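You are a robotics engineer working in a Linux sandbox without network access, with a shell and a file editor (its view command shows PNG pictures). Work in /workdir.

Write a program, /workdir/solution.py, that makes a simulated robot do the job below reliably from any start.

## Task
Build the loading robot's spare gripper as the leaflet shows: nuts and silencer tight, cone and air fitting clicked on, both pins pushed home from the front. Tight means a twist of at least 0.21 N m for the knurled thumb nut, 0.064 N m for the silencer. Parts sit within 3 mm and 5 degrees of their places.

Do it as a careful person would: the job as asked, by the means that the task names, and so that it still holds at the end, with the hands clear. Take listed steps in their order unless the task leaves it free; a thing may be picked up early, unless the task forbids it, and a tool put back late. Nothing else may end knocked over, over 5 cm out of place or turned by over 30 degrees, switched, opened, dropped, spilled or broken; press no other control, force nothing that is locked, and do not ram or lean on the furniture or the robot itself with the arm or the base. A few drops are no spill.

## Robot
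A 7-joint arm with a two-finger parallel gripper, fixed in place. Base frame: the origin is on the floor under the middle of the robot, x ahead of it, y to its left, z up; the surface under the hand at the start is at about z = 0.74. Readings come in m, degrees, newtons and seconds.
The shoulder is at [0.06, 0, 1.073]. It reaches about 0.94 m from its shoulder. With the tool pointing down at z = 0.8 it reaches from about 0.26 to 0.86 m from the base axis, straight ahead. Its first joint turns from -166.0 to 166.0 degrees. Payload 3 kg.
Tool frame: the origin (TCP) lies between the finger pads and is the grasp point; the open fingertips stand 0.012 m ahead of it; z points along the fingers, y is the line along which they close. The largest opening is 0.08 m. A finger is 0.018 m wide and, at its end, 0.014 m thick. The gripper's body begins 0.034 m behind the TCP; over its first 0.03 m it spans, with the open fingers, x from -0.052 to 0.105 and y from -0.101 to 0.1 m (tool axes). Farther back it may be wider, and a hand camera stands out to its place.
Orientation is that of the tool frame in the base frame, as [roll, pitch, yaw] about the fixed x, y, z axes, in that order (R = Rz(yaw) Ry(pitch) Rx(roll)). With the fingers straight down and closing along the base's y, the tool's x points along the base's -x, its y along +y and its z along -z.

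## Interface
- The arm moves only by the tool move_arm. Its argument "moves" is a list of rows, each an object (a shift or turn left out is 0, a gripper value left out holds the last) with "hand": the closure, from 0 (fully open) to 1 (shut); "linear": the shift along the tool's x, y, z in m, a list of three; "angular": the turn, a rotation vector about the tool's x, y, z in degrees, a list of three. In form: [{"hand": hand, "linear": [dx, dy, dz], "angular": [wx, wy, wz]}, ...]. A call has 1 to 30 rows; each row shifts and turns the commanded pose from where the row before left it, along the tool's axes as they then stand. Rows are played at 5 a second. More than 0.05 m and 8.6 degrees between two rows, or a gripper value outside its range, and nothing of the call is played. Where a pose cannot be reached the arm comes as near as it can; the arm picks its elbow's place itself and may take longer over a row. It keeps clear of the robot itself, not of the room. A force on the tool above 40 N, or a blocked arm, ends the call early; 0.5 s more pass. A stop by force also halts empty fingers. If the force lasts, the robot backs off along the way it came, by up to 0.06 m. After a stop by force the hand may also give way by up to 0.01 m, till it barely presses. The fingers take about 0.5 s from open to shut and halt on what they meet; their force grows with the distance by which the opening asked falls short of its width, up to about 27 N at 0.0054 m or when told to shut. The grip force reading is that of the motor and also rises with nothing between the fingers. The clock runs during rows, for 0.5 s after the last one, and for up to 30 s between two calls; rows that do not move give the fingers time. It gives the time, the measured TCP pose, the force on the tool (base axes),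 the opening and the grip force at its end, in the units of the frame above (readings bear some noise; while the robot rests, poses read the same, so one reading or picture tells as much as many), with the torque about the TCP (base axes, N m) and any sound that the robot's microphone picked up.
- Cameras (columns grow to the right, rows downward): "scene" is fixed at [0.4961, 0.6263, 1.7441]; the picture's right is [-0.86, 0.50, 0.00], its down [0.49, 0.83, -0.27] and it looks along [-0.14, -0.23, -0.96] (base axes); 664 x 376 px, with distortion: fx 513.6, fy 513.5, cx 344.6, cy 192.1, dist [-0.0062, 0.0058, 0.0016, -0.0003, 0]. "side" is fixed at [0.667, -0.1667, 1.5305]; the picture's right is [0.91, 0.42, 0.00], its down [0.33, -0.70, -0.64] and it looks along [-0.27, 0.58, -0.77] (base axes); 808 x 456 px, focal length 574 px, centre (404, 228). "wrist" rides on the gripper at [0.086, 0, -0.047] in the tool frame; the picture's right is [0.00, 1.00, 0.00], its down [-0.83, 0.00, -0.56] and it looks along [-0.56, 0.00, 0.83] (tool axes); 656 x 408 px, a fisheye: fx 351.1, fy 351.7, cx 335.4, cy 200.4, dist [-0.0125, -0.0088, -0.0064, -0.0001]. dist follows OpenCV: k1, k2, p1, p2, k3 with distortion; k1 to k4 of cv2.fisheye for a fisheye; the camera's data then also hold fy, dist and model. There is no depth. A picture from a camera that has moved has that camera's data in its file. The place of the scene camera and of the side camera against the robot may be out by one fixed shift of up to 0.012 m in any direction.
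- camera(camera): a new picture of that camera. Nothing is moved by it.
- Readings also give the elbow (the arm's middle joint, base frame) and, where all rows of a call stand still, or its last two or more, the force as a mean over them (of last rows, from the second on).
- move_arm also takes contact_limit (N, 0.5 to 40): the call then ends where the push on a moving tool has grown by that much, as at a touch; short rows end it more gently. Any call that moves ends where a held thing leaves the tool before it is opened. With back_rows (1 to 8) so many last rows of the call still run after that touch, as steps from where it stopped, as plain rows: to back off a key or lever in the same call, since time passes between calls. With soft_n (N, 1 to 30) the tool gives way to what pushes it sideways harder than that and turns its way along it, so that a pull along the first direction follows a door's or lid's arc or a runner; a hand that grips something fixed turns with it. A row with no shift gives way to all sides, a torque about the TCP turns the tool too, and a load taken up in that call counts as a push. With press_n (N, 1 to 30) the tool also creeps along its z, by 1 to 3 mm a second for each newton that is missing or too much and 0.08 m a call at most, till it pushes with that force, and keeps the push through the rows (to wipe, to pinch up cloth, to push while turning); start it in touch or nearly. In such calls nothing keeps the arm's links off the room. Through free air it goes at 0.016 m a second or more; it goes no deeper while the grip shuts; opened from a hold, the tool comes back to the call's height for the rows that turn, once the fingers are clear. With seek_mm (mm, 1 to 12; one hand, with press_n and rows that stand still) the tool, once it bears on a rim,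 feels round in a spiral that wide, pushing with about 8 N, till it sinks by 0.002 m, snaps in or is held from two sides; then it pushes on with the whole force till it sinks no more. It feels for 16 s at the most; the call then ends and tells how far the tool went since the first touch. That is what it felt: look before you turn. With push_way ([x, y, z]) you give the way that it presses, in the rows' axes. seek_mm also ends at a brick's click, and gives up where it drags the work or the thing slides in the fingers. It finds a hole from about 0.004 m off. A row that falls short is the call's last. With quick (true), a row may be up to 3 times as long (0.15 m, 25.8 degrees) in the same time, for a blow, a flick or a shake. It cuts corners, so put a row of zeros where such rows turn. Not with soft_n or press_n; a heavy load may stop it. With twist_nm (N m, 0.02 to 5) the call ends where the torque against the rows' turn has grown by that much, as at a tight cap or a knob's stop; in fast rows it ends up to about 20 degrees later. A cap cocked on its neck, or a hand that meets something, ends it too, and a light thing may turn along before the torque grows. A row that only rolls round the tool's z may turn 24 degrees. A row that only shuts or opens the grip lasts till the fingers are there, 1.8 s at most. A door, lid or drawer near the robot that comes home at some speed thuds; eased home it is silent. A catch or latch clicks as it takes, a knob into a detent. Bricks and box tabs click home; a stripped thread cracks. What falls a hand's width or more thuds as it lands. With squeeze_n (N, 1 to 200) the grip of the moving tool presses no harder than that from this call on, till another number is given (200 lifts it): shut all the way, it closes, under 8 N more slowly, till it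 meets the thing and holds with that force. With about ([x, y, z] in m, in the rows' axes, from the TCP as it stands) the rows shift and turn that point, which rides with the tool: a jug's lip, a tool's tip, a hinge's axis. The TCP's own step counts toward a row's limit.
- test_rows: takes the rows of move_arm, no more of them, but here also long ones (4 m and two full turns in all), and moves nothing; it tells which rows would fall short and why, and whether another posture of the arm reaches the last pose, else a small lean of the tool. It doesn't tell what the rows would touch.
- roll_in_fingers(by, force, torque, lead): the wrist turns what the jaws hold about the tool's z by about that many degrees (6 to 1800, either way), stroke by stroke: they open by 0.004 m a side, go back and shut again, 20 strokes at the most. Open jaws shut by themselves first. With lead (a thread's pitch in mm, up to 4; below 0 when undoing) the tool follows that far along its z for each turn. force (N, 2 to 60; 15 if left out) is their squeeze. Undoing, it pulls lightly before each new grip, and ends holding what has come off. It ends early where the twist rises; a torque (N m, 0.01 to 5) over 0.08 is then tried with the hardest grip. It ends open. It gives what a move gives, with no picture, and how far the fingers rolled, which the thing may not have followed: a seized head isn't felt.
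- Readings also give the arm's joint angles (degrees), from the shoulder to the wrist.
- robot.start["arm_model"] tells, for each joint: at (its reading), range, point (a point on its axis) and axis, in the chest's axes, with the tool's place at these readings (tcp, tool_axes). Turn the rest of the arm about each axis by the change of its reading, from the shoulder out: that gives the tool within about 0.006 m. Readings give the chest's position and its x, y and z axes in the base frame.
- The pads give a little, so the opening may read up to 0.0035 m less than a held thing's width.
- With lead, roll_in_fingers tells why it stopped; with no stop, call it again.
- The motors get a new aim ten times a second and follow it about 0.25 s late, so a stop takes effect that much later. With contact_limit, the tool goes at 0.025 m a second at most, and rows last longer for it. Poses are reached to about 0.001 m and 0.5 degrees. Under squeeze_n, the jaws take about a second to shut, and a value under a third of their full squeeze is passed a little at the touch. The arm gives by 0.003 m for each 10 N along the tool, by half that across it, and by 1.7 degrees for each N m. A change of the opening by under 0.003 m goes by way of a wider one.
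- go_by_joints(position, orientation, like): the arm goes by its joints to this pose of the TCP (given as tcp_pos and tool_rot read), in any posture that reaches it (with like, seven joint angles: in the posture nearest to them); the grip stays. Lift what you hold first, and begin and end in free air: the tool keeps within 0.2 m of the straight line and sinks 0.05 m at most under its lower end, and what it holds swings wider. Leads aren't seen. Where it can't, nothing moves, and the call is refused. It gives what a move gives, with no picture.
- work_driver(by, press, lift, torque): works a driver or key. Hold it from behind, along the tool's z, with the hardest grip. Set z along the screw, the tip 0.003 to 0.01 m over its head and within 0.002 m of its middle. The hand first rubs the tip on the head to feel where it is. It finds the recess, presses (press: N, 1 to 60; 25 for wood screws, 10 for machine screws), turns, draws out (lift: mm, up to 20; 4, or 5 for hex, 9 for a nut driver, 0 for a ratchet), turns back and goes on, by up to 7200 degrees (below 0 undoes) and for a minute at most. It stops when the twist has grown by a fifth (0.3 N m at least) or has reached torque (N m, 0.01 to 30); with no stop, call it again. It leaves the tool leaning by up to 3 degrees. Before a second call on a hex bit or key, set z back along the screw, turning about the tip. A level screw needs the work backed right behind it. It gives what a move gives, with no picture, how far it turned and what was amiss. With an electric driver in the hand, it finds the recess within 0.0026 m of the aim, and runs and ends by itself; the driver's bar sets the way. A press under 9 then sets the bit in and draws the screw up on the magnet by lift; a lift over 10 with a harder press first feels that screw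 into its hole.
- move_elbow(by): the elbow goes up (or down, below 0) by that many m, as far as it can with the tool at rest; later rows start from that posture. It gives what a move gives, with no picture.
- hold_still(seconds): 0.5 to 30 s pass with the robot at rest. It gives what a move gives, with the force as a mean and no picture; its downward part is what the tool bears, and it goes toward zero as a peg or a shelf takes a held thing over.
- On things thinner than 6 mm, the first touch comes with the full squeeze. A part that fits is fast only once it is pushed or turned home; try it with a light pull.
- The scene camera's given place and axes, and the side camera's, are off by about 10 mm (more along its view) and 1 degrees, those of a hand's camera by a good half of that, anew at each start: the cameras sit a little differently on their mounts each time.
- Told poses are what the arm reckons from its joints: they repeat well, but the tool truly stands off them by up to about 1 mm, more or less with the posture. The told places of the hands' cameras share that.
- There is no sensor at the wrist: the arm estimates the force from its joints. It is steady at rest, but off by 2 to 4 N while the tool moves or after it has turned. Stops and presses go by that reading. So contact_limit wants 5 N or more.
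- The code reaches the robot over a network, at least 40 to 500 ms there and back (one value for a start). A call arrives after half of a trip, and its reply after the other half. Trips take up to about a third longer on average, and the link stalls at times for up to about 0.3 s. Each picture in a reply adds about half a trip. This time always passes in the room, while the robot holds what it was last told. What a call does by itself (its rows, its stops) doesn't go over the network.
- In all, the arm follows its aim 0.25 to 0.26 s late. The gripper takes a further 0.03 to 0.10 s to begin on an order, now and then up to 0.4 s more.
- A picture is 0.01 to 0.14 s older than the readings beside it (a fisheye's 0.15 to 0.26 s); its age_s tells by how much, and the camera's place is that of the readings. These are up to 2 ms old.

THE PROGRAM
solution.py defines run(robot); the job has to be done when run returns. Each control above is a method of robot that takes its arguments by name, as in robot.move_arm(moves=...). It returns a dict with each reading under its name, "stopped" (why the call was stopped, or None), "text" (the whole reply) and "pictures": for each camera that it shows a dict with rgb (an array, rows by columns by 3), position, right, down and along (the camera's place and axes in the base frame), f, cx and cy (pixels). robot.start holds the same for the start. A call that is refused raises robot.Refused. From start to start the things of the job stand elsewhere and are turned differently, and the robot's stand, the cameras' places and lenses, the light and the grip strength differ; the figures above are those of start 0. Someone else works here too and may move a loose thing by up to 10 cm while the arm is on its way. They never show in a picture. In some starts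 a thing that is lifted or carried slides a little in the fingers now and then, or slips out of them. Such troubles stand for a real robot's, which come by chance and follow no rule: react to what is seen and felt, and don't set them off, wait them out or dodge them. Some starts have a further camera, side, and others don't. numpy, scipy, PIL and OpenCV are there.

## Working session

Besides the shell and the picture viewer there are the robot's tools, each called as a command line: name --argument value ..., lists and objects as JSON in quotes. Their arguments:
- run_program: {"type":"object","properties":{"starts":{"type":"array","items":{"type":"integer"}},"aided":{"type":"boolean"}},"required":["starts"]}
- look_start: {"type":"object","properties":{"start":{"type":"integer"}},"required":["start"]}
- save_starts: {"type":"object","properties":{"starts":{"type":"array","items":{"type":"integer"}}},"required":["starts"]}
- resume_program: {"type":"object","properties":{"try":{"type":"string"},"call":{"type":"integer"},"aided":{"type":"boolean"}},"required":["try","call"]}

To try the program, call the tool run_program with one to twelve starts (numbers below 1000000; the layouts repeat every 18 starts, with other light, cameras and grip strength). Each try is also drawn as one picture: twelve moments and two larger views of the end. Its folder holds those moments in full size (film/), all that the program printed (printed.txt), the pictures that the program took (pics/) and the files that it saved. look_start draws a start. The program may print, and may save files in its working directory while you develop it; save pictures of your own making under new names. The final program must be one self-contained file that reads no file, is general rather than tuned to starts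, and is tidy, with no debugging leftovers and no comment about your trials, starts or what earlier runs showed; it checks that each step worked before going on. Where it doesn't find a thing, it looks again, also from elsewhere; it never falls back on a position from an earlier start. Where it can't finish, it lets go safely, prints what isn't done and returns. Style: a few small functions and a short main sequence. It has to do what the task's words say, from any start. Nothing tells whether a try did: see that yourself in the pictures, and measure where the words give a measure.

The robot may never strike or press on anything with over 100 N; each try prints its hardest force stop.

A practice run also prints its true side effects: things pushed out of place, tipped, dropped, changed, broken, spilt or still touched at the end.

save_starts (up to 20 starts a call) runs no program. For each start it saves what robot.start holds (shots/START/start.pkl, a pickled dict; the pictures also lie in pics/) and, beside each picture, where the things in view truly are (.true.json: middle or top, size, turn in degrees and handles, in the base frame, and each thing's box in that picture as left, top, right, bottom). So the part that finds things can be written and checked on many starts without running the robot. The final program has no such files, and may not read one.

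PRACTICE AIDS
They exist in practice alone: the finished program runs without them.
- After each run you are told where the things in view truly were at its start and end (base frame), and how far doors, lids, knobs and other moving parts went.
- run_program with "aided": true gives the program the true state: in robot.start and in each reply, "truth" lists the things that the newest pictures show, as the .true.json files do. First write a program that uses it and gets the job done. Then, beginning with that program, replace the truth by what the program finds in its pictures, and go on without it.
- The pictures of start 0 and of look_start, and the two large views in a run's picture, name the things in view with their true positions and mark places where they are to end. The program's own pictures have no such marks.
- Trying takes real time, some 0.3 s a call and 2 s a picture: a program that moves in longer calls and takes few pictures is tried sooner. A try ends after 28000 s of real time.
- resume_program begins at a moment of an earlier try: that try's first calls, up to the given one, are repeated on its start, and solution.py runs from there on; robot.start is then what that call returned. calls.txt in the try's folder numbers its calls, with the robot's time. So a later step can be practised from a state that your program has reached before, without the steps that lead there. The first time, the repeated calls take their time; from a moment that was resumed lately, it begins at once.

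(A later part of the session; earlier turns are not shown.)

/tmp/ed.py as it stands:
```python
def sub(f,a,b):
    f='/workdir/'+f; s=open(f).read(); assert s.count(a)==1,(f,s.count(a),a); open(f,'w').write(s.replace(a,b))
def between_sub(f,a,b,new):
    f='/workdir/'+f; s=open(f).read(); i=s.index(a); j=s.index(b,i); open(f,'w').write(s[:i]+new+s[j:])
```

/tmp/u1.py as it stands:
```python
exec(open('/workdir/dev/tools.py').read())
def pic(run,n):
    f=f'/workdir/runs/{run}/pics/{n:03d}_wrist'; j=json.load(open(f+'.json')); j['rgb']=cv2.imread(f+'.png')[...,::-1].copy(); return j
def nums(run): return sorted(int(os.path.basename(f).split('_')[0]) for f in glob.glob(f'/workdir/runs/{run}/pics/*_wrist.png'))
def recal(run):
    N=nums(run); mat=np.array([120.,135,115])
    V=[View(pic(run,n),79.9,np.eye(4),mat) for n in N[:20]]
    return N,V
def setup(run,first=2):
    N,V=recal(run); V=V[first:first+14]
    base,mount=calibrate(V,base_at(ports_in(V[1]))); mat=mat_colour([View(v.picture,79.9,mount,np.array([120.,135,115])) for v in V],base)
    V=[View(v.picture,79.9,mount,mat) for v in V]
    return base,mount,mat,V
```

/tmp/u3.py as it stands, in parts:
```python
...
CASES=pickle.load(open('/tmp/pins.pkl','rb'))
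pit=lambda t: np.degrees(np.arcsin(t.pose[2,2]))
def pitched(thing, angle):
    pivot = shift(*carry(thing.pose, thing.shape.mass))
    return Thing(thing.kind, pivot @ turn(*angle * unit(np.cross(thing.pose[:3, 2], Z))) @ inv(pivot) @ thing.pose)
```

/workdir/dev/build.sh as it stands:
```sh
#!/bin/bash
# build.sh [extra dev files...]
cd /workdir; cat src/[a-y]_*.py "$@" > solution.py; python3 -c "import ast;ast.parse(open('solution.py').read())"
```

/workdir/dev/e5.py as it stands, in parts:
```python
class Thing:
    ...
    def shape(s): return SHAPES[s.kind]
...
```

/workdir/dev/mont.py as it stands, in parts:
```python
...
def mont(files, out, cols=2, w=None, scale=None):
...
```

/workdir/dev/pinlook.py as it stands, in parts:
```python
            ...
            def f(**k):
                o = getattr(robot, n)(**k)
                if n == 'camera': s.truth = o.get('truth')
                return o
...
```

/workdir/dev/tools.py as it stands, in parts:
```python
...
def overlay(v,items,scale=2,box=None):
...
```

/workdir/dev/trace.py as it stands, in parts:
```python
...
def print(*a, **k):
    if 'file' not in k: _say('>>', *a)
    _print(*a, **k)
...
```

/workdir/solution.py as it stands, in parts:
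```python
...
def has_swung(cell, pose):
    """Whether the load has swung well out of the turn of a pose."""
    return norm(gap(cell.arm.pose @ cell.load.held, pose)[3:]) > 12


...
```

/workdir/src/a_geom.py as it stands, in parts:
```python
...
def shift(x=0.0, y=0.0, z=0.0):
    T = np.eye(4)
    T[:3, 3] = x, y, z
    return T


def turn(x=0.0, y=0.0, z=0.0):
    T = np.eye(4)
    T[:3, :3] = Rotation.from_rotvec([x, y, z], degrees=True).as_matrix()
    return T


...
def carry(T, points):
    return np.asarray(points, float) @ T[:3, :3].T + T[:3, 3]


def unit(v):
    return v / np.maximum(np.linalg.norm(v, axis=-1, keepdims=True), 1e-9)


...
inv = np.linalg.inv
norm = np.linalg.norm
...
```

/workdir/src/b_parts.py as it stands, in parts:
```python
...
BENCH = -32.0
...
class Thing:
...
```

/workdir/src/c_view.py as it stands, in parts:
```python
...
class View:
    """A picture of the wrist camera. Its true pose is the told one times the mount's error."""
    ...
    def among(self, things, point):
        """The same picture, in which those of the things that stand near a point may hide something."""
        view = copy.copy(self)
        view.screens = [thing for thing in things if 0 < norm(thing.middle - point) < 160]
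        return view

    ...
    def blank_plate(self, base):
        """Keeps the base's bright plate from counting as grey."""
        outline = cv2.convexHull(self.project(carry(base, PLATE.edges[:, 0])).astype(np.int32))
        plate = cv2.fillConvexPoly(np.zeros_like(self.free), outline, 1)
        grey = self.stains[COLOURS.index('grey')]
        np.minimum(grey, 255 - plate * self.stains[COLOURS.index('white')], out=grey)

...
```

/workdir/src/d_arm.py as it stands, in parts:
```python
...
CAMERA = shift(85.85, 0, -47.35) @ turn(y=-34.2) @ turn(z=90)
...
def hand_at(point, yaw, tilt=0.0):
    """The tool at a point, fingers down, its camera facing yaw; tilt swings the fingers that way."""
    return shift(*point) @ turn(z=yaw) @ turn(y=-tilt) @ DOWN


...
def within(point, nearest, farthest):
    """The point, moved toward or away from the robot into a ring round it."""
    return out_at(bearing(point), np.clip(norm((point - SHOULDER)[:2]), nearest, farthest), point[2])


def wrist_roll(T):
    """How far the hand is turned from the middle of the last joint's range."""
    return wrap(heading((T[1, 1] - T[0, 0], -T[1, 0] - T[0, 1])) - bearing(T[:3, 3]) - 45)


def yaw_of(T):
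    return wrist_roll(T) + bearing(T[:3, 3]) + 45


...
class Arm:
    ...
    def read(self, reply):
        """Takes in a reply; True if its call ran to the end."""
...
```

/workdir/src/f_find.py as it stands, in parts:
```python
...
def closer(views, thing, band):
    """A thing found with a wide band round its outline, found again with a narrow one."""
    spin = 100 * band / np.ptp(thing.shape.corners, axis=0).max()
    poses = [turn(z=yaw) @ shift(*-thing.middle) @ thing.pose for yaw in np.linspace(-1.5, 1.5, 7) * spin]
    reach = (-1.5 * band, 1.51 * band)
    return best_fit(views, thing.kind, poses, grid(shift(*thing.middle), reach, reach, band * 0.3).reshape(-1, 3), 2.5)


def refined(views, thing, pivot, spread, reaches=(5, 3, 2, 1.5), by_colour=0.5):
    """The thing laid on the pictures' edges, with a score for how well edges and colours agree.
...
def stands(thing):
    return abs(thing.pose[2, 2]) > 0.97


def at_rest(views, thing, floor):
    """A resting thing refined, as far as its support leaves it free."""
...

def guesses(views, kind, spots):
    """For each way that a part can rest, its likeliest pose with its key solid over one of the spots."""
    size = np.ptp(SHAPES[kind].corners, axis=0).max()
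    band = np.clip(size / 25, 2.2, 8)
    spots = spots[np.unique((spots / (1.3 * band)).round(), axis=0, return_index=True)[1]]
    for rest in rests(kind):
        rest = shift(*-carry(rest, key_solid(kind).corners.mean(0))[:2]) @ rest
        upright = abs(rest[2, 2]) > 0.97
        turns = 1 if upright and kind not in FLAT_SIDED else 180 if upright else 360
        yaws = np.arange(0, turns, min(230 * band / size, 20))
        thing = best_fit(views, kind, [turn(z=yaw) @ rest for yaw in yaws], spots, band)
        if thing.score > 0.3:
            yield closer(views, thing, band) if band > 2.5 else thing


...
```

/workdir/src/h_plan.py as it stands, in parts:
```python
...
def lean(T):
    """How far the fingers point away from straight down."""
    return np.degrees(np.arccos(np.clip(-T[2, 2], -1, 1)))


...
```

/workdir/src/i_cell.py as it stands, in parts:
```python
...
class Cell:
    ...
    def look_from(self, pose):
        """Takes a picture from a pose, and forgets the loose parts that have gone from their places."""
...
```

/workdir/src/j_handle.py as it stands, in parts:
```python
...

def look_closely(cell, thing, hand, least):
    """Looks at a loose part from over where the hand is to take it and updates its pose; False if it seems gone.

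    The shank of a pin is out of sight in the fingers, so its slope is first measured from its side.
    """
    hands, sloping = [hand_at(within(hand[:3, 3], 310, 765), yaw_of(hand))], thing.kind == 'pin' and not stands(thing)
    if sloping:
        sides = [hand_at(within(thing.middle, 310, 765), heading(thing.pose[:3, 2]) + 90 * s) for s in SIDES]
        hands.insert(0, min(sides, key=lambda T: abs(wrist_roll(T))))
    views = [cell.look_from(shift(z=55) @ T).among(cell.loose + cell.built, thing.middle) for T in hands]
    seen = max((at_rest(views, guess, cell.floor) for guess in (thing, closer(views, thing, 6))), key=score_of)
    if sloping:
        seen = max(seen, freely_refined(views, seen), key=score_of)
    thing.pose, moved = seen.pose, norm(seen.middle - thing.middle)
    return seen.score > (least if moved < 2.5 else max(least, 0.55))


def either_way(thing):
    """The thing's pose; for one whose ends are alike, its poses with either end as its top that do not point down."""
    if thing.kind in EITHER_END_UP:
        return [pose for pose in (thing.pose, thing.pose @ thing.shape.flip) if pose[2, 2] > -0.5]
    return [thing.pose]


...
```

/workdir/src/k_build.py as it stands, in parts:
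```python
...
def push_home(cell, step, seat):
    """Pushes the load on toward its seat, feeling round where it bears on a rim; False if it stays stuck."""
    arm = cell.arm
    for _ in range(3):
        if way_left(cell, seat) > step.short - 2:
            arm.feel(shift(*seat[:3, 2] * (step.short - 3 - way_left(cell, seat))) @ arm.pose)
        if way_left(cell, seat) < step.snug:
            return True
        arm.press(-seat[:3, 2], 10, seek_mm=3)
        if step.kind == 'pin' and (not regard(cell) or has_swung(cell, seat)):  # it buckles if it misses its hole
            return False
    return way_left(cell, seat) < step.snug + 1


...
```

View /tmp/a.png

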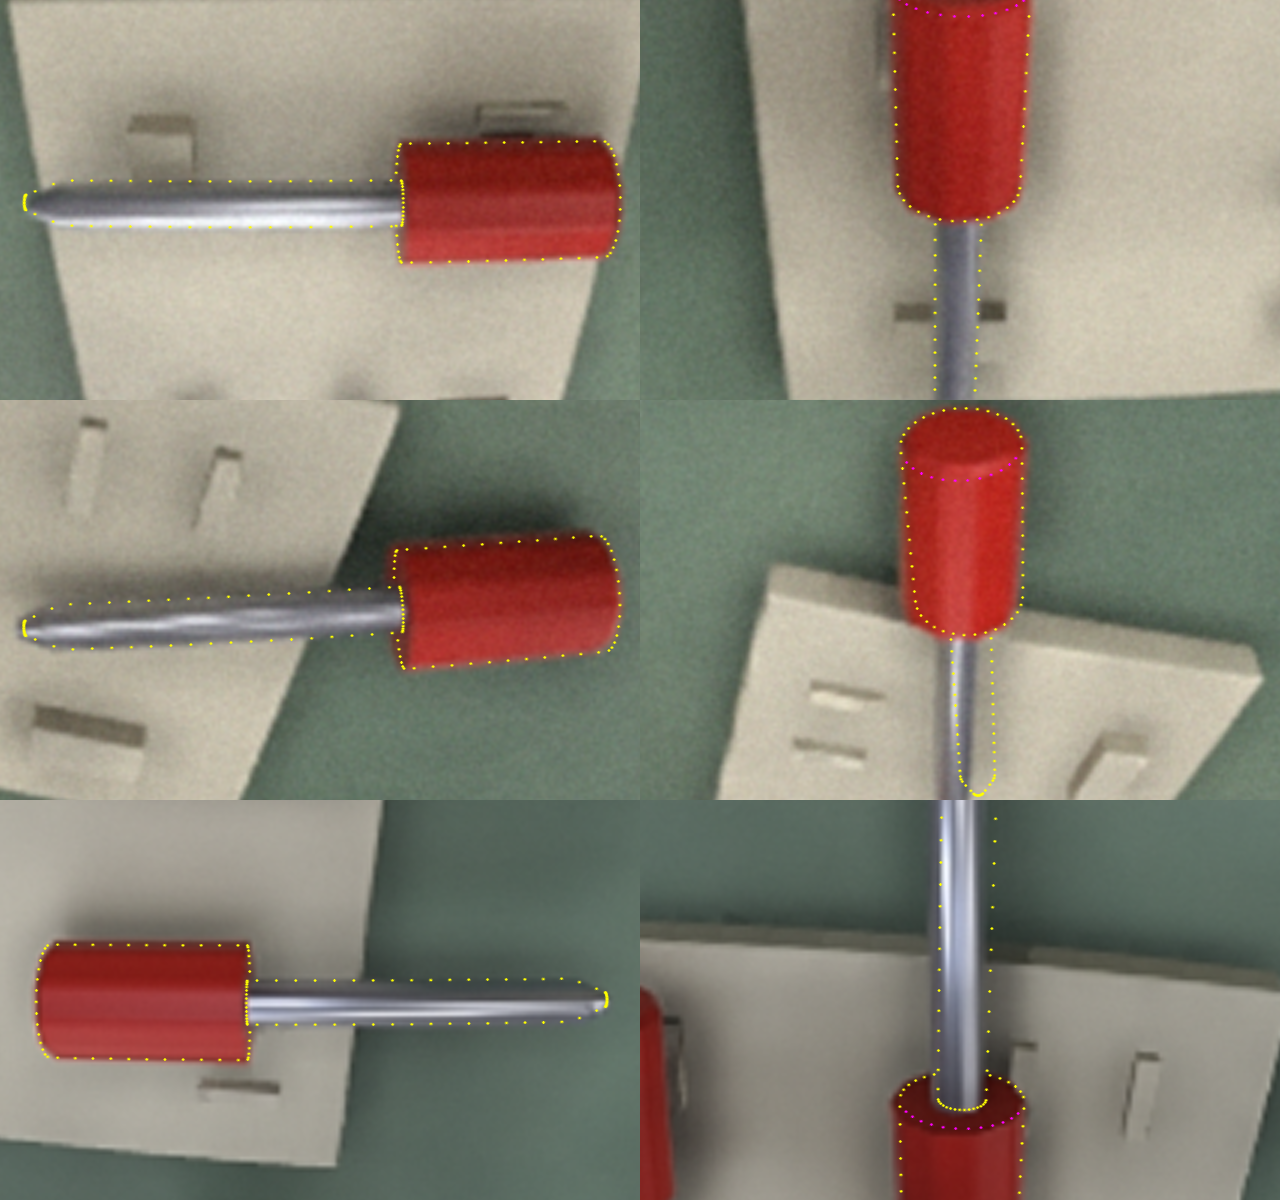

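```bash
cd /workdir; export OMP_NUM_THREADS=1; python3 - <<'E'
exec(open('/tmp/u3.py').read())
ims=[]
for i,(run,pair,base,mount,mat,pose) in enumerate(CASES):
    W=[View(pic(run,n),79.9,mount,mat) for n in pair]; floor=base[2,3]+BENCH
    for w in W: w.blank_plate(base)
    t=Thing('pin',pose); seen=max((at_rest(W[1:],g,floor) for g in (t,closer(W[1:],t,6))),key=score_of)
    t0=time.process_time()
    print(run,f'{pit(seen):.1f}:{seen.score:.2f}')
    for reaches in ((5,3,2,1.5),(4,2.5,1.5)):
        F=[refined(W,g,shift(*g.middle),[2,2,2,2,2,2],reaches) for g in (pitched(seen,a) for a in range(-12,13,2))]; b=max(F,key=score_of)
        print('   ',' '.join(f'{pit(f):.1f}:{f.score:.2f}' for f in F),'|',f'{pit(b):.1f} tip z',round(b.pose[2,3]-floor,1),'head z',round(carry(b.pose,[0,0,66])[2]-floor,1))
    if i in (1,3,6): ims+=[overlay(w,[(b.shape,b.pose)],3,640)[60:560] for w in W]
mont(ims,'/tmp/a.png',2)
print(time.process_time()-t0)
E
```

```text
022_start321 -3.1:0.71
    -11.5:0.46 -10.2:0.48 -8.1:0.53 -7.0:0.53 -5.0:0.61 -4.3:0.63 -2.9:0.70 0.8:0.83 0.9:0.84 1.6:0.82 1.7:0.83 3.9:0.67 7.5:0.60 | 0.9 tip z 15.4 head z 16.4
    -12.4:0.44 -10.4:0.49 -8.9:0.49 -7.2:0.53 -5.1:0.60 -4.4:0.63 -3.2:0.68 0.7:0.83 0.8:0.83 1.7:0.82 2.1:0.82 7.0:0.59 7.4:0.60 | 0.7 tip z 15.5 head z 16.4
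022_start321 0.6:0.67
    -5.3:0.70 -5.2:0.71 -5.0:0.72 -4.0:0.71 -2.8:0.67 -1.3:0.59 -0.9:0.59 0.4:0.55 2.4:0.50 4.1:0.47 8.5:0.44 10.8:0.45 15.2:0.44 | -5.0 tip z 14.8 head z 9.0
    -5.8:0.69 -5.2:0.71 -5.0:0.72 -4.0:0.67 -2.3:0.64 -0.9:0.57 0.0:0.55 1.6:0.49 2.2:0.48 4.0:0.47 10.7:0.42 10.6:0.43 13.0:0.39 | -5.0 tip z 14.7 head z 9.0
022_start303 1.4:0.85
    -8.0:0.50 -7.1:0.51 -4.7:0.61 -2.6:0.67 0.1:0.82 0.3:0.82 0.5:0.83 0.7:0.83 2.1:0.73 7.5:0.55 7.9:0.55 8.2:0.53 8.5:0.52 | 0.5 tip z 16.0 head z 16.6
    -8.4:0.49 -7.1:0.51 -4.9:0.60 -2.4:0.67 -0.0:0.82 0.2:0.82 0.5:0.84 1.1:0.82 2.4:0.71 7.6:0.56 7.9:0.55 8.0:0.54 10.0:0.49 | 0.5 tip z 16.0 head z 16.6
022_start303 0.3:0.70
    -4.9:0.71 -4.7:0.73 -4.6:0.73 -4.3:0.70 -1.9:0.60 -1.1:0.59 -0.8:0.57 0.4:0.56 1.3:0.55 2.9:0.53 4.4:0.50 6.6:0.42 12.4:0.46 | -4.6 tip z 14.3 head z 9.0
    -5.4:0.72 -5.1:0.72 -4.9:0.73 -4.2:0.67 -2.0:0.60 -1.1:0.58 0.1:0.56 0.9:0.55 2.4:0.53 3.6:0.51 5.2:0.48 9.2:0.47 12.5:0.47 | -4.9 tip z 14.4 head z 8.7
022_start302 1.6:0.89
    -5.9:0.60 -3.8:0.70 -3.5:0.70 -3.1:0.71 1.1:0.86 1.3:0.87 1.3:0.86 1.4:0.86 3.4:0.77 5.4:0.70 7.3:0.63 7.5:0.64 7.8:0.64 | 1.3 tip z 15.6 head z 17.0
    -7.0:0.56 -5.4:0.62 -3.5:0.71 -3.1:0.71 -0.6:0.79 1.3:0.86 1.3:0.86 1.4:0.86 3.4:0.77 5.9:0.67 7.4:0.62 8.2:0.62 9.2:0.62 | 1.4 tip z 15.4 head z 17.1
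022_start302 0.5:0.73
    -7.2:0.47 -6.5:0.47 -5.9:0.50 -3.6:0.62 -1.3:0.67 0.9:0.78 1.1:0.80 1.3:0.79 4.0:0.67 5.5:0.55 9.5:0.49 9.8:0.50 12.8:0.46 | 1.1 tip z 7.1 head z 8.3
    -7.8:0.46 -6.6:0.48 -5.7:0.50 -3.7:0.62 -3.3:0.64 0.9:0.80 1.0:0.79 1.3:0.79 4.0:0.68 5.2:0.58 9.1:0.48 10.1:0.49 12.7:0.46 | 0.9 tip z 7.2 head z 8.3
022_start300 -0.1:0.75
    -9.7:0.49 -6.2:0.60 -1.8:0.78 -1.5:0.79 0.5:0.68 0.7:0.68 0.8:0.68 0.9:0.67 1.0:0.68 3.1:0.59 3.5:0.59 4.4:0.57 6.5:0.53 | -1.5 tip z 17.6 head z 15.9
    -10.4:0.47 -7.7:0.56 -2.0:0.78 -1.6:0.79 -0.5:0.74 0.7:0.68 0.8:0.67 0.9:0.68 2.4:0.60 3.1:0.59 3.6:0.59 5.6:0.54 7.5:0.51 | -1.6 tip z 17.7 head z 15.9
022_start300 1.8:0.85
    -7.1:0.52 -6.6:0.52 -3.9:0.63 -3.4:0.64 -2.0:0.70 1.2:0.85 1.3:0.86 1.3:0.84 1.4:0.83 3.0:0.77 8.0:0.57 8.3:0.54 8.6:0.54 | 1.3 tip z 15.3 head z 16.8
    -8.9:0.48 -6.6:0.50 -4.2:0.61 -3.5:0.64 -2.8:0.66 1.2:0.86 1.3:0.85 1.4:0.84 1.8:0.82 7.8:0.56 8.0:0.57 8.3:0.54 10.1:0.50 | 1.2 tip z 15.4 head z 16.8
022_start2 1.4:0.83
    -7.8:0.52 -6.1:0.56 -4.9:0.60 -4.4:0.62 -4.3:0.61 1.0:0.79 1.1:0.79 1.6:0.79 2.9:0.74 6.2:0.58 6.6:0.58 7.2:0.56 10.0:0.50 | 1.1 tip z 15.9 head z 17.2
    -8.2:0.50 -7.1:0.54 -5.3:0.58 -4.4:0.61 -4.2:0.61 1.1:0.79 1.1:0.80 2.3:0.78 2.9:0.73 6.3:0.58 6.5:0.58 8.3:0.51 10.0:0.49 | 1.1 tip z 15.9 head z 17.2
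022_start2 1.4:0.89
    -7.8:0.50 -5.9:0.55 -4.6:0.61 -4.0:0.63 -0.0:0.81 0.6:0.83 0.8:0.83 0.8:0.83 1.8:0.78 7.6:0.61 8.3:0.60 8.5:0.60 8.7:0.59 | 0.6 tip z 15.9 head z 16.6
    -9.2:0.47 -6.4:0.54 -4.8:0.60 -4.2:0.62 -3.1:0.67 0.6:0.83 0.7:0.83 0.8:0.82 2.0:0.76 7.7:0.61 8.3:0.60 8.5:0.60 11.1:0.52 | 0.6 tip z 15.8 head z 16.6
022_start4 1.5:0.84
    -7.7:0.53 -6.3:0.55 -3.1:0.69 -2.6:0.71 0.5:0.83 0.7:0.84 0.8:0.84 1.0:0.82 2.0:0.77 7.4:0.59 7.8:0.58 7.9:0.57 9.2:0.53 | 0.8 tip z 15.4 head z 16.3
    -8.8:0.48 -6.6:0.54 -3.6:0.66 -2.7:0.70 -1.6:0.74 0.7:0.83 0.9:0.83 1.1:0.83 2.5:0.74 7.5:0.60 7.8:0.59 8.0:0.57 10.4:0.48 | 0.7 tip z 15.5 head z 16.3
022_start4 1.5:0.83
    -5.8:0.55 -5.3:0.57 -3.2:0.65 -2.9:0.66 -2.7:0.66 1.4:0.78 1.4:0.77 4.6:0.66 4.9:0.66 5.6:0.63 7.4:0.60 8.8:0.56 9.7:0.53 | 1.4 tip z 15.1 head z 16.6
    -6.7:0.53 -5.5:0.55 -3.8:0.62 -3.0:0.65 -2.6:0.65 1.3:0.78 1.4:0.78 3.6:0.67 5.0:0.66 6.4:0.61 8.0:0.57 8.9:0.55 9.9:0.53 | 1.3 tip z 15.1 head z 16.6
0.251744371
```

View /tmp/a.png

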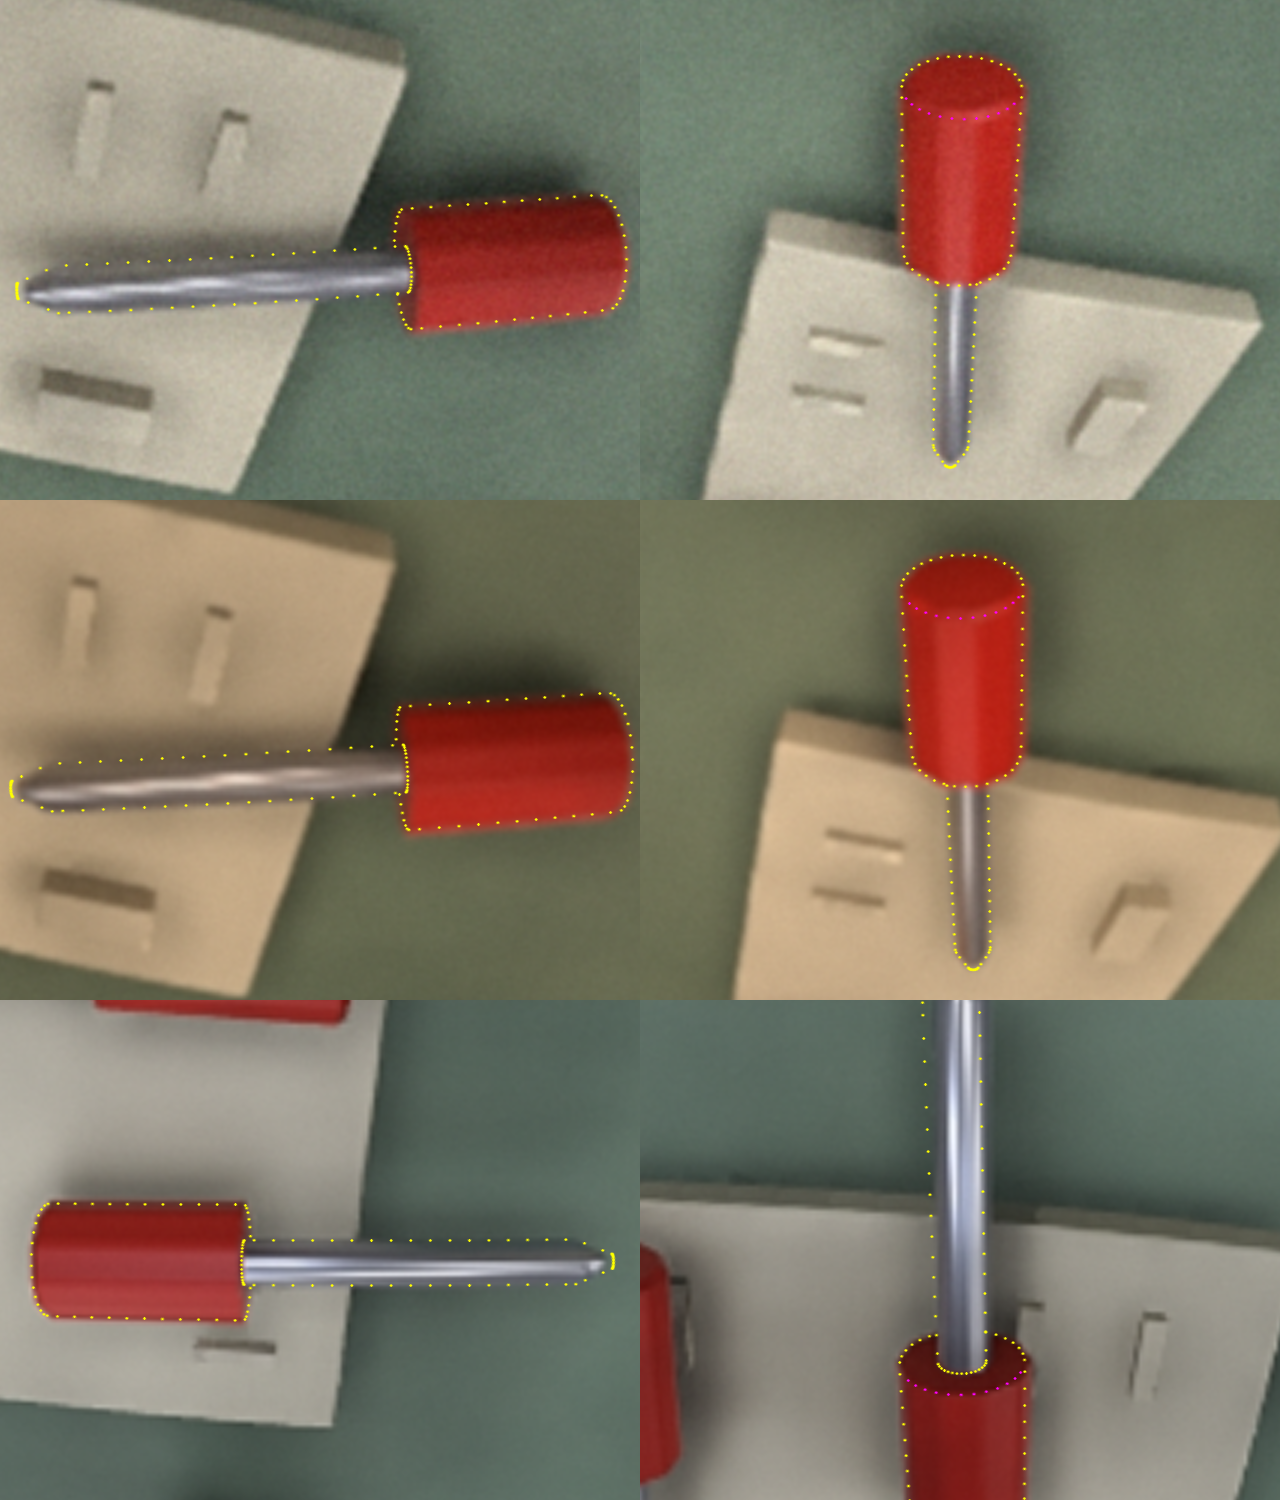

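```bash
cd /workdir; export OMP_NUM_THREADS=1; python3 - <<'E'
exec(open('/tmp/ed.py').read())
between_sub('src/j_handle.py','def look_closely(','def either_way(','''def look_down(cell, thing, hand):
    """A picture of a loose part from over a pose of the hand."""
    view = cell.look_from(hand_at(within(hand[:3, 3], 310, 765) + 55 * Z, yaw_of(hand)))
    return view.among(cell.loose + cell.built, thing.middle)


def look_closely(cell, thing, hand, least):
    """Looks at a loose part from over where the hand is to take it and updates its pose; False if it seems gone.

    The shank of a pin is out of sight in the fingers, so its slope is measured beforehand, from its side.
    """
    views = [look_down(cell, thing, hand)]
    seen = max((at_rest(views, guess, cell.floor) for guess in (thing, closer(views, thing, 6))), key=score_of)
    thing.pose, moved = seen.pose, norm(seen.middle - thing.middle)
    there = seen.score > (least if moved < 2.5 else max(least, 0.55))
    if there and thing.kind == 'pin' and not stands(thing):
        side = hand_at(thing.middle, yaw_of(hand) - np.copysign(90, wrist_roll(hand)))
        thing.pose = sloped([*views, look_down(cell, thing, side)], thing).pose
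    return there


''')
sub('src/f_find.py','''def guesses(views, kind, spots):''','''def sloped(views, thing):
    """A lying thing that may be propped up at one end, refined from the best of several slopes."""
    pivot, across = shift(*carry(thing.pose, thing.shape.mass)), unit(np.cross(thing.pose[:3, 2], Z))
    poses = [pivot @ turn(*angle * across) @ inv(pivot) @ thing.pose for angle in range(-12, 13, 2)]
    return max((refined(views, Thing(thing.kind, pose), shift(*thing.middle), [2] * 6) for pose in poses), key=score_of)


def guesses(views, kind, spots):''')
E
awk 'length>120' src/*.py; diff -r bak/src_021 src; python3 - <<'E'
exec(open('/tmp/u3.py').read())
for i,(run,pair,base,mount,mat,pose) in enumerate(CASES):
    W=[View(pic(run,n),79.9,mount,mat) for n in pair]; floor=base[2,3]+BENCH
    t=Thing('pin',pose); seen=max((at_rest(W[1:],g,floor) for g in (t,closer(W[1:],t,6))),key=score_of)
    b=sloped(W[::-1],seen); print(run,f'{pit(b):.1f} {b.score:.2f} tip z',round(b.pose[2,3]-floor,1),'head z',round(carry(b.pose,[0,0,66])[2]-floor,1))
E
cat dev/fake.py | head -60
```

```text
diff -r bak/src_021/b_parts.py src/b_parts.py
73a74,76
> 
> 
> score_of = operator.attrgetter('score')
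diff -r bak/src_021/f_find.py src/f_find.py
112a113,119
> def sloped(views, thing):
>     """A lying thing that may be propped up at one end, refined from the best of several slopes."""
>     pivot, across = shift(*carry(thing.pose, thing.shape.mass)), unit(np.cross(thing.pose[:3, 2], Z))
>     poses = [pivot @ turn(*angle * across) @ inv(pivot) @ thing.pose for angle in range(-12, 13, 2)]
>     return max((refined(views, Thing(thing.kind, pose), shift(*thing.middle), [2] * 6) for pose in poses), key=score_of)
> 
> 
137c144
<         best = max(fine, key=lambda thing: thing.score)
---
>         best = max(fine, key=score_of)
diff -r bak/src_021/j_handle.py src/j_handle.py
114,115c114,115
< def look_closely(cell, thing, hand, least):
<     """Looks at a loose part from over where the hand is to take it and updates its pose; False if it seems gone."""
---
> def look_down(cell, thing, hand):
>     """A picture of a loose part from over a pose of the hand."""
117,119c117,126
<     view = view.among(cell.loose + cell.built, thing.middle)
<     fits = [at_rest([view], guess, cell.floor) for guess in (thing, closer([view], thing, 6))]
<     seen = max(fits, key=lambda fitted: fitted.score)
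---
>     return view.among(cell.loose + cell.built, thing.middle)
> 
> 
> def look_closely(cell, thing, hand, least):
>     """Looks at a loose part from over where the hand is to take it and updates its pose; False if it seems gone.
> 
>     The shank of a pin is out of sight in the fingers, so its slope is measured beforehand, from its side.
>     """
>     views = [look_down(cell, thing, hand)]
>     seen = max((at_rest(views, guess, cell.floor) for guess in (thing, closer(views, thing, 6))), key=score_of)
121c128,132
<     return seen.score > (least if moved < 2.5 else max(least, 0.55))
---
>     there = seen.score > (least if moved < 2.5 else max(least, 0.55))
>     if there and thing.kind == 'pin' and not stands(thing):
>         side = hand_at(thing.middle, yaw_of(hand) - np.copysign(90, wrist_roll(hand)))
>         thing.pose = sloped([*views, look_down(cell, thing, side)], thing).pose
>     return there
138,143c149,155
<         if options:
<             plan, thing, thing.pose = min(options, key=lambda option: option[0].cost)
<             if not look_closely(cell, thing, plan.hand, 0.6 if thing in older else 0.35):
<                 cell.forget(thing)
<             if cell.lost_at is None:
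<                 return thing
---
>         if not options:
>             break
>         plan, thing, thing.pose = min(options, key=lambda option: option[0].cost)
>         if not look_closely(cell, thing, plan.hand, 0.6 if thing in older else 0.35):
>             cell.forget(thing)
>         if cell.lost_at is None:
>             return thing
202c214
<     best = max(slid(view, hand, load), key=lambda thing: thing.score)
---
>     best = max(slid(view, hand, load), key=score_of)
204c216
<         best = max([best, *swung(view, hand, load)], key=lambda thing: thing.score)
---
>         best = max([best, *swung(view, hand, load)], key=score_of)
diff -r bak/src_021/k_build.py src/k_build.py
19a20,21
>         if step.kind == 'pin' and (not regard(cell) or has_swung(cell, seat)):  # it buckles if it misses its hole
>             return False
022_start321 0.8 0.83 tip z 15.4 head z 16.4
022_start321 -5.1 0.72 tip z 14.8 head z 8.9
022_start303 0.5 0.83 tip z 16.0 head z 16.6
022_start303 -4.6 0.73 tip z 14.3 head z 9.0
022_start302 1.1 0.87 tip z 15.7 head z 17.0
022_start302 1.1 0.80 tip z 7.1 head z 8.3
022_start300 -1.7 0.80 tip z 17.8 head z 15.8
022_start300 1.3 0.86 tip z 15.3 head z 16.8
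022_start2 1.7 0.79 tip z 15.4 head z 17.3
022_start2 0.6 0.84 tip z 15.9 head z 16.6
022_start4 0.8 0.84 tip z 15.4 head z 16.3
022_start4 1.4 0.77 tip z 15.1 head z 16.7
"""kinematic stand-in for the robot: catches plain errors; pictures are stale"""
import sys; sys.path.insert(0,'/workdir/dev')
exec(open('/workdir/dev/tools.py').read())
s=int(sys.argv[1]); b,L=pickle.load(open(f'/tmp/found{s}.pkl','rb')); pic=raw(RUNS[s],5)['pic']
class Fake:
    class Refused(Exception): pass
    def __init__(f): f.T=hand_at(carry(b,[0,-100,250]),0); f.w=80; f.start=f.rep(); f.n=0; f.t=0
    def rep(f,**k): return dict(tool_rot=Rotation.from_matrix(f.T[:3,:3]).as_euler('xyz',degrees=True),tcp_pos=f.T[:3,3]/1000,gripper_width=f.w/1000,wrist_force=[0,0,0],grip_force=0,**{'joint angles':[0]*7},text='heard: snap',**k)
    def move_arm(f,moves,**k):
        assert 1<=len(moves)<=30; f.n+=1; f.t+=.9+.2*len(moves)
        for r in moves:
            l,a=np.array(r.get('linear',[0,0,0]))*1000,np.array(r.get('angular',[0,0,0]))
            assert norm(l)<=50 and (norm(a)<=8.6 or norm(a[:2])+norm(l)==0 and abs(a[2])<=24),(l,a)
            f.T=f.T@nudge(np.r_[l,a]*(0.2 if 'twist_nm' in k else 1)); assert abs(wrist_roll(f.T))<160
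            if 'hand' in r: f.w=80*(1-r['hand']) if r['hand']<1 else f.w-9
        return f.rep(stopped='twist' if 'twist_nm' in k else None)
    def test_rows(f,moves): assert len(moves)<=30,len(moves); return dict(text='ok')
    def camera(f,camera):
        C=f.T@CAMERA; return dict(pictures=dict(wrist=dict(pic,position=C[:3,3]/1000,right=C[:3,0],down=C[:3,1],along=C[:3,2])))
def init(c,arm):
    c.arm,c.base=arm,b; c.floor=b[2,3]+BENCH; c.load=None; c.lost_at=None; c.asides=itertools.cycle((0,)); c.failed_grips=[]; c.headroom=12; c.built=[Thing('base',b)]; c.fixtures=[Thing(k,T) for k,T,_ in L[:3]]; c.loose=[Thing(k,T) for k,T,_ in L[3:]]
Cell.__init__=init
View.lacks=lambda *a:False
refined=lambda v,t,*a,**k:Thing(t.kind,t.pose,0.8); closer=lambda v,t,b:t
def start_thread(*a): pass
Cell.check_load=lambda c:None
_sd=set_down
def set_down(c,p):
    print('  set down',c.load.kind,carry(inv(b),p[:3,3]).round(),(inv(b)@p)[:3,2].round(1),'lean',lean(c.arm.pose).round(),'cpu',round(time.process_time())); k=c.load; n=len(c.loose); _sd(c,p); c.lost_at=None; c.loose[n:]=[]; c.loose.append(Thing(k.kind,shift(z=c.floor-carry(p,k.shape.corners)[:,2].min())@p))
_pf=plan_for
def plan_for(c,t,e,d,g=holds):
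    p=_pf(c,t,e,d,g)
    if p and not stands(t) and t.kind!='pin' or p and p.cost>17: print('  plan',t.kind,g.__name__,f'c{p.cost:.1f} lean {lean(p.hand):.0f}/{lean(p.end @ inv(p.held)):.0f} at {inv(p.held)[:3, 3].round()}')
    return p
_st=stroke
def stroke(*a,**k):
    r=_st(*a,**k)
    if k and os.environ.get("V"): print(r,a[3])
    return r
r=Fake(); run(r); print(s,'calls',r.n,'t',round(r.t),'cpu',round(time.process_time()))
```

```bash
cd /workdir; export OMP_NUM_THREADS=1; cat runs/021_start319/printed.txt | head -5; sed -n 30,90p runs/021_start319/calls.txt | awk '{printf "%s:%s:%s ", $1,$2,substr($4,1,4)}'; echo; python3 - <<'E'
exec(open('/tmp/u1.py').read())
run='021_start319'; N=nums(run); print(N[:40])
for first in range(1,7):
    try: base,mount,mat,V=setup(run,first); break
    except Exception as e: print(first,e)
for n in N[first+13:first+26]:
    v=View(pic(run,n),40,mount,mat); T=inv(base)@v.told@inv(CAMERA); print(n,T[:3,3].round(),round(lean(T)))
mont([f'/workdir/runs/{run}/pics/{n:03d}_wrist.png' for n in N[first+14:first+22]],'/tmp/a.png',2,w=560)
E
```

```text
Trying again: the silencer slipped out of the fingers.
Trying again: the silencer is not to be found.
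Trying again: the silencer is not to be found.
Trying again: the silencer is not to be found.
Trying again: the silencer is not to be found.
30:44.7:came 31:81.3:move 32:81.5:came 33:82.1:test 34:83.8:move 35:85.1:move 36:86.3:move 37:88.8:move 38:89.9:move 39:91.2:move 40:92.5:move 41:96.7:move 42:96.9:came 43:99.6:move 44:102.3:move 45:104.4:move 46:105.5:move 47:106.7:move 48:108.2:move 49:110.6:move 50:110.8:came 51:115.8:move 52:116.0:came 53:117.2:test 54:124.2:test 55:126.6:move 56:128.0:move 57:129.1:move 58:131.2:move 59:132.3:move 60:133.7:move 61:135.0:move 62:137.7:move 63:138.9:move 64:142.8:move 65:143.1:came 66:146.6:move 67:146.8:came 68:149.6:move 69:149.9:came 70:152.0:move 71:152.2:came 72:159.1:move 73:160.0:move 74:160.2:came 75:161.9:move 76:164.1:go_b 77:166.9:move 78:167.1:came 79:170.0:move 80:170.2:came 81:173.3:move 82:173.5:came 83:176.6:move 84:176.8:came 85:178.5:move 86:180.7:go_b 87:182.8:move 88:183.1:came 89:186.3:move 90:186.5:came 
[0, 2, 5, 7, 10, 12, 15, 17, 20, 22, 25, 27, 30, 32, 35, 37, 40, 52, 62, 65, 81, 84, 86, 88, 92, 96, 99, 101, 103, 108, 110, 112, 117, 120, 122, 126, 129, 131, 133, 136]
35 [-140. -117.  200.] 22
37 [-388. -131.  200.] 22
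40 [300.  77.  55.] 0
52 [-61. -52. 114.] 0
62 [-60. -71.  84.] 20
65 [336. 146.  31.] 0
81 [ 59. -70.  87.] 20
84 [287.  73. 211.] 12
86 [399. -76. 211.] 12
88 [434.  -2. 211.] 12
92 [-384.  -84.  210.] 12
96 [-281.    3.  210.] 12
99 [-116.   82.  212.] 12
```

View /tmp/a.png

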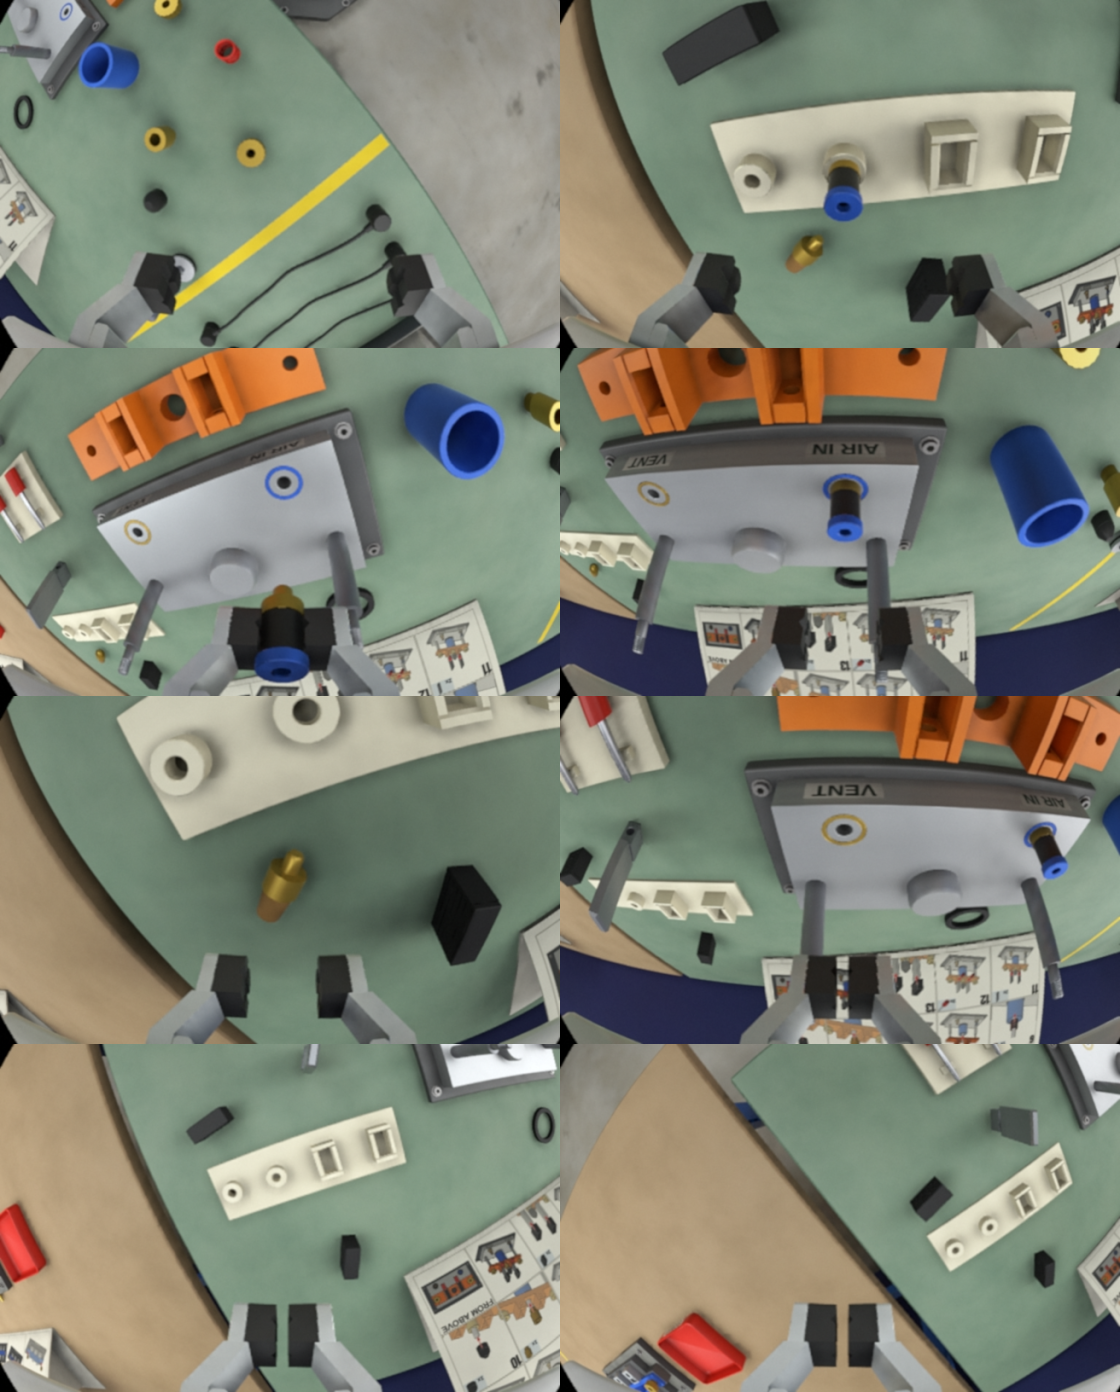

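```bash
cd /workdir; export OMP_NUM_THREADS=1; python3 - <<'E'
exec(open('/tmp/ed.py').read())
sub('src/k_build.py','''    """Pushes the load on toward its seat, feeling round where it bears on a rim; False if it stays stuck."""
''','''    """Pushes the load on toward its seat, feeling round where it bears on a rim; False if it stays stuck.

    A pin that misses its hole gives way by swinging in the fingers, so it is looked at after feeling round.
    """
''')
sub('src/k_build.py',''' or has_swung(cell, seat)):  # it buckles if it misses its hole
''',''' or has_swung(cell, seat)):
''')
E
dev/build.sh; awk 'length>120' solution.py; python3 -m pyflakes solution.py 2>/dev/null; for s in 14 15; do timeout 250 python3 dev/fake.py $s 2>&1 | tail -3; done; mkdir -p bak/src_023; cp src/*.py bak/src_023/; cp solution.py bak/solution_023.py
```

```text
  plan pin holds c22.1 lean 17/30 at [ -6. -10.  64.]
The gripper is built.
14 calls 539 t 1015 cpu 85
  plan pin holds c23.5 lean 17/30 at [ -6. -10.  64.]
The gripper is built.
15 calls 510 t 978 cpu 54
```

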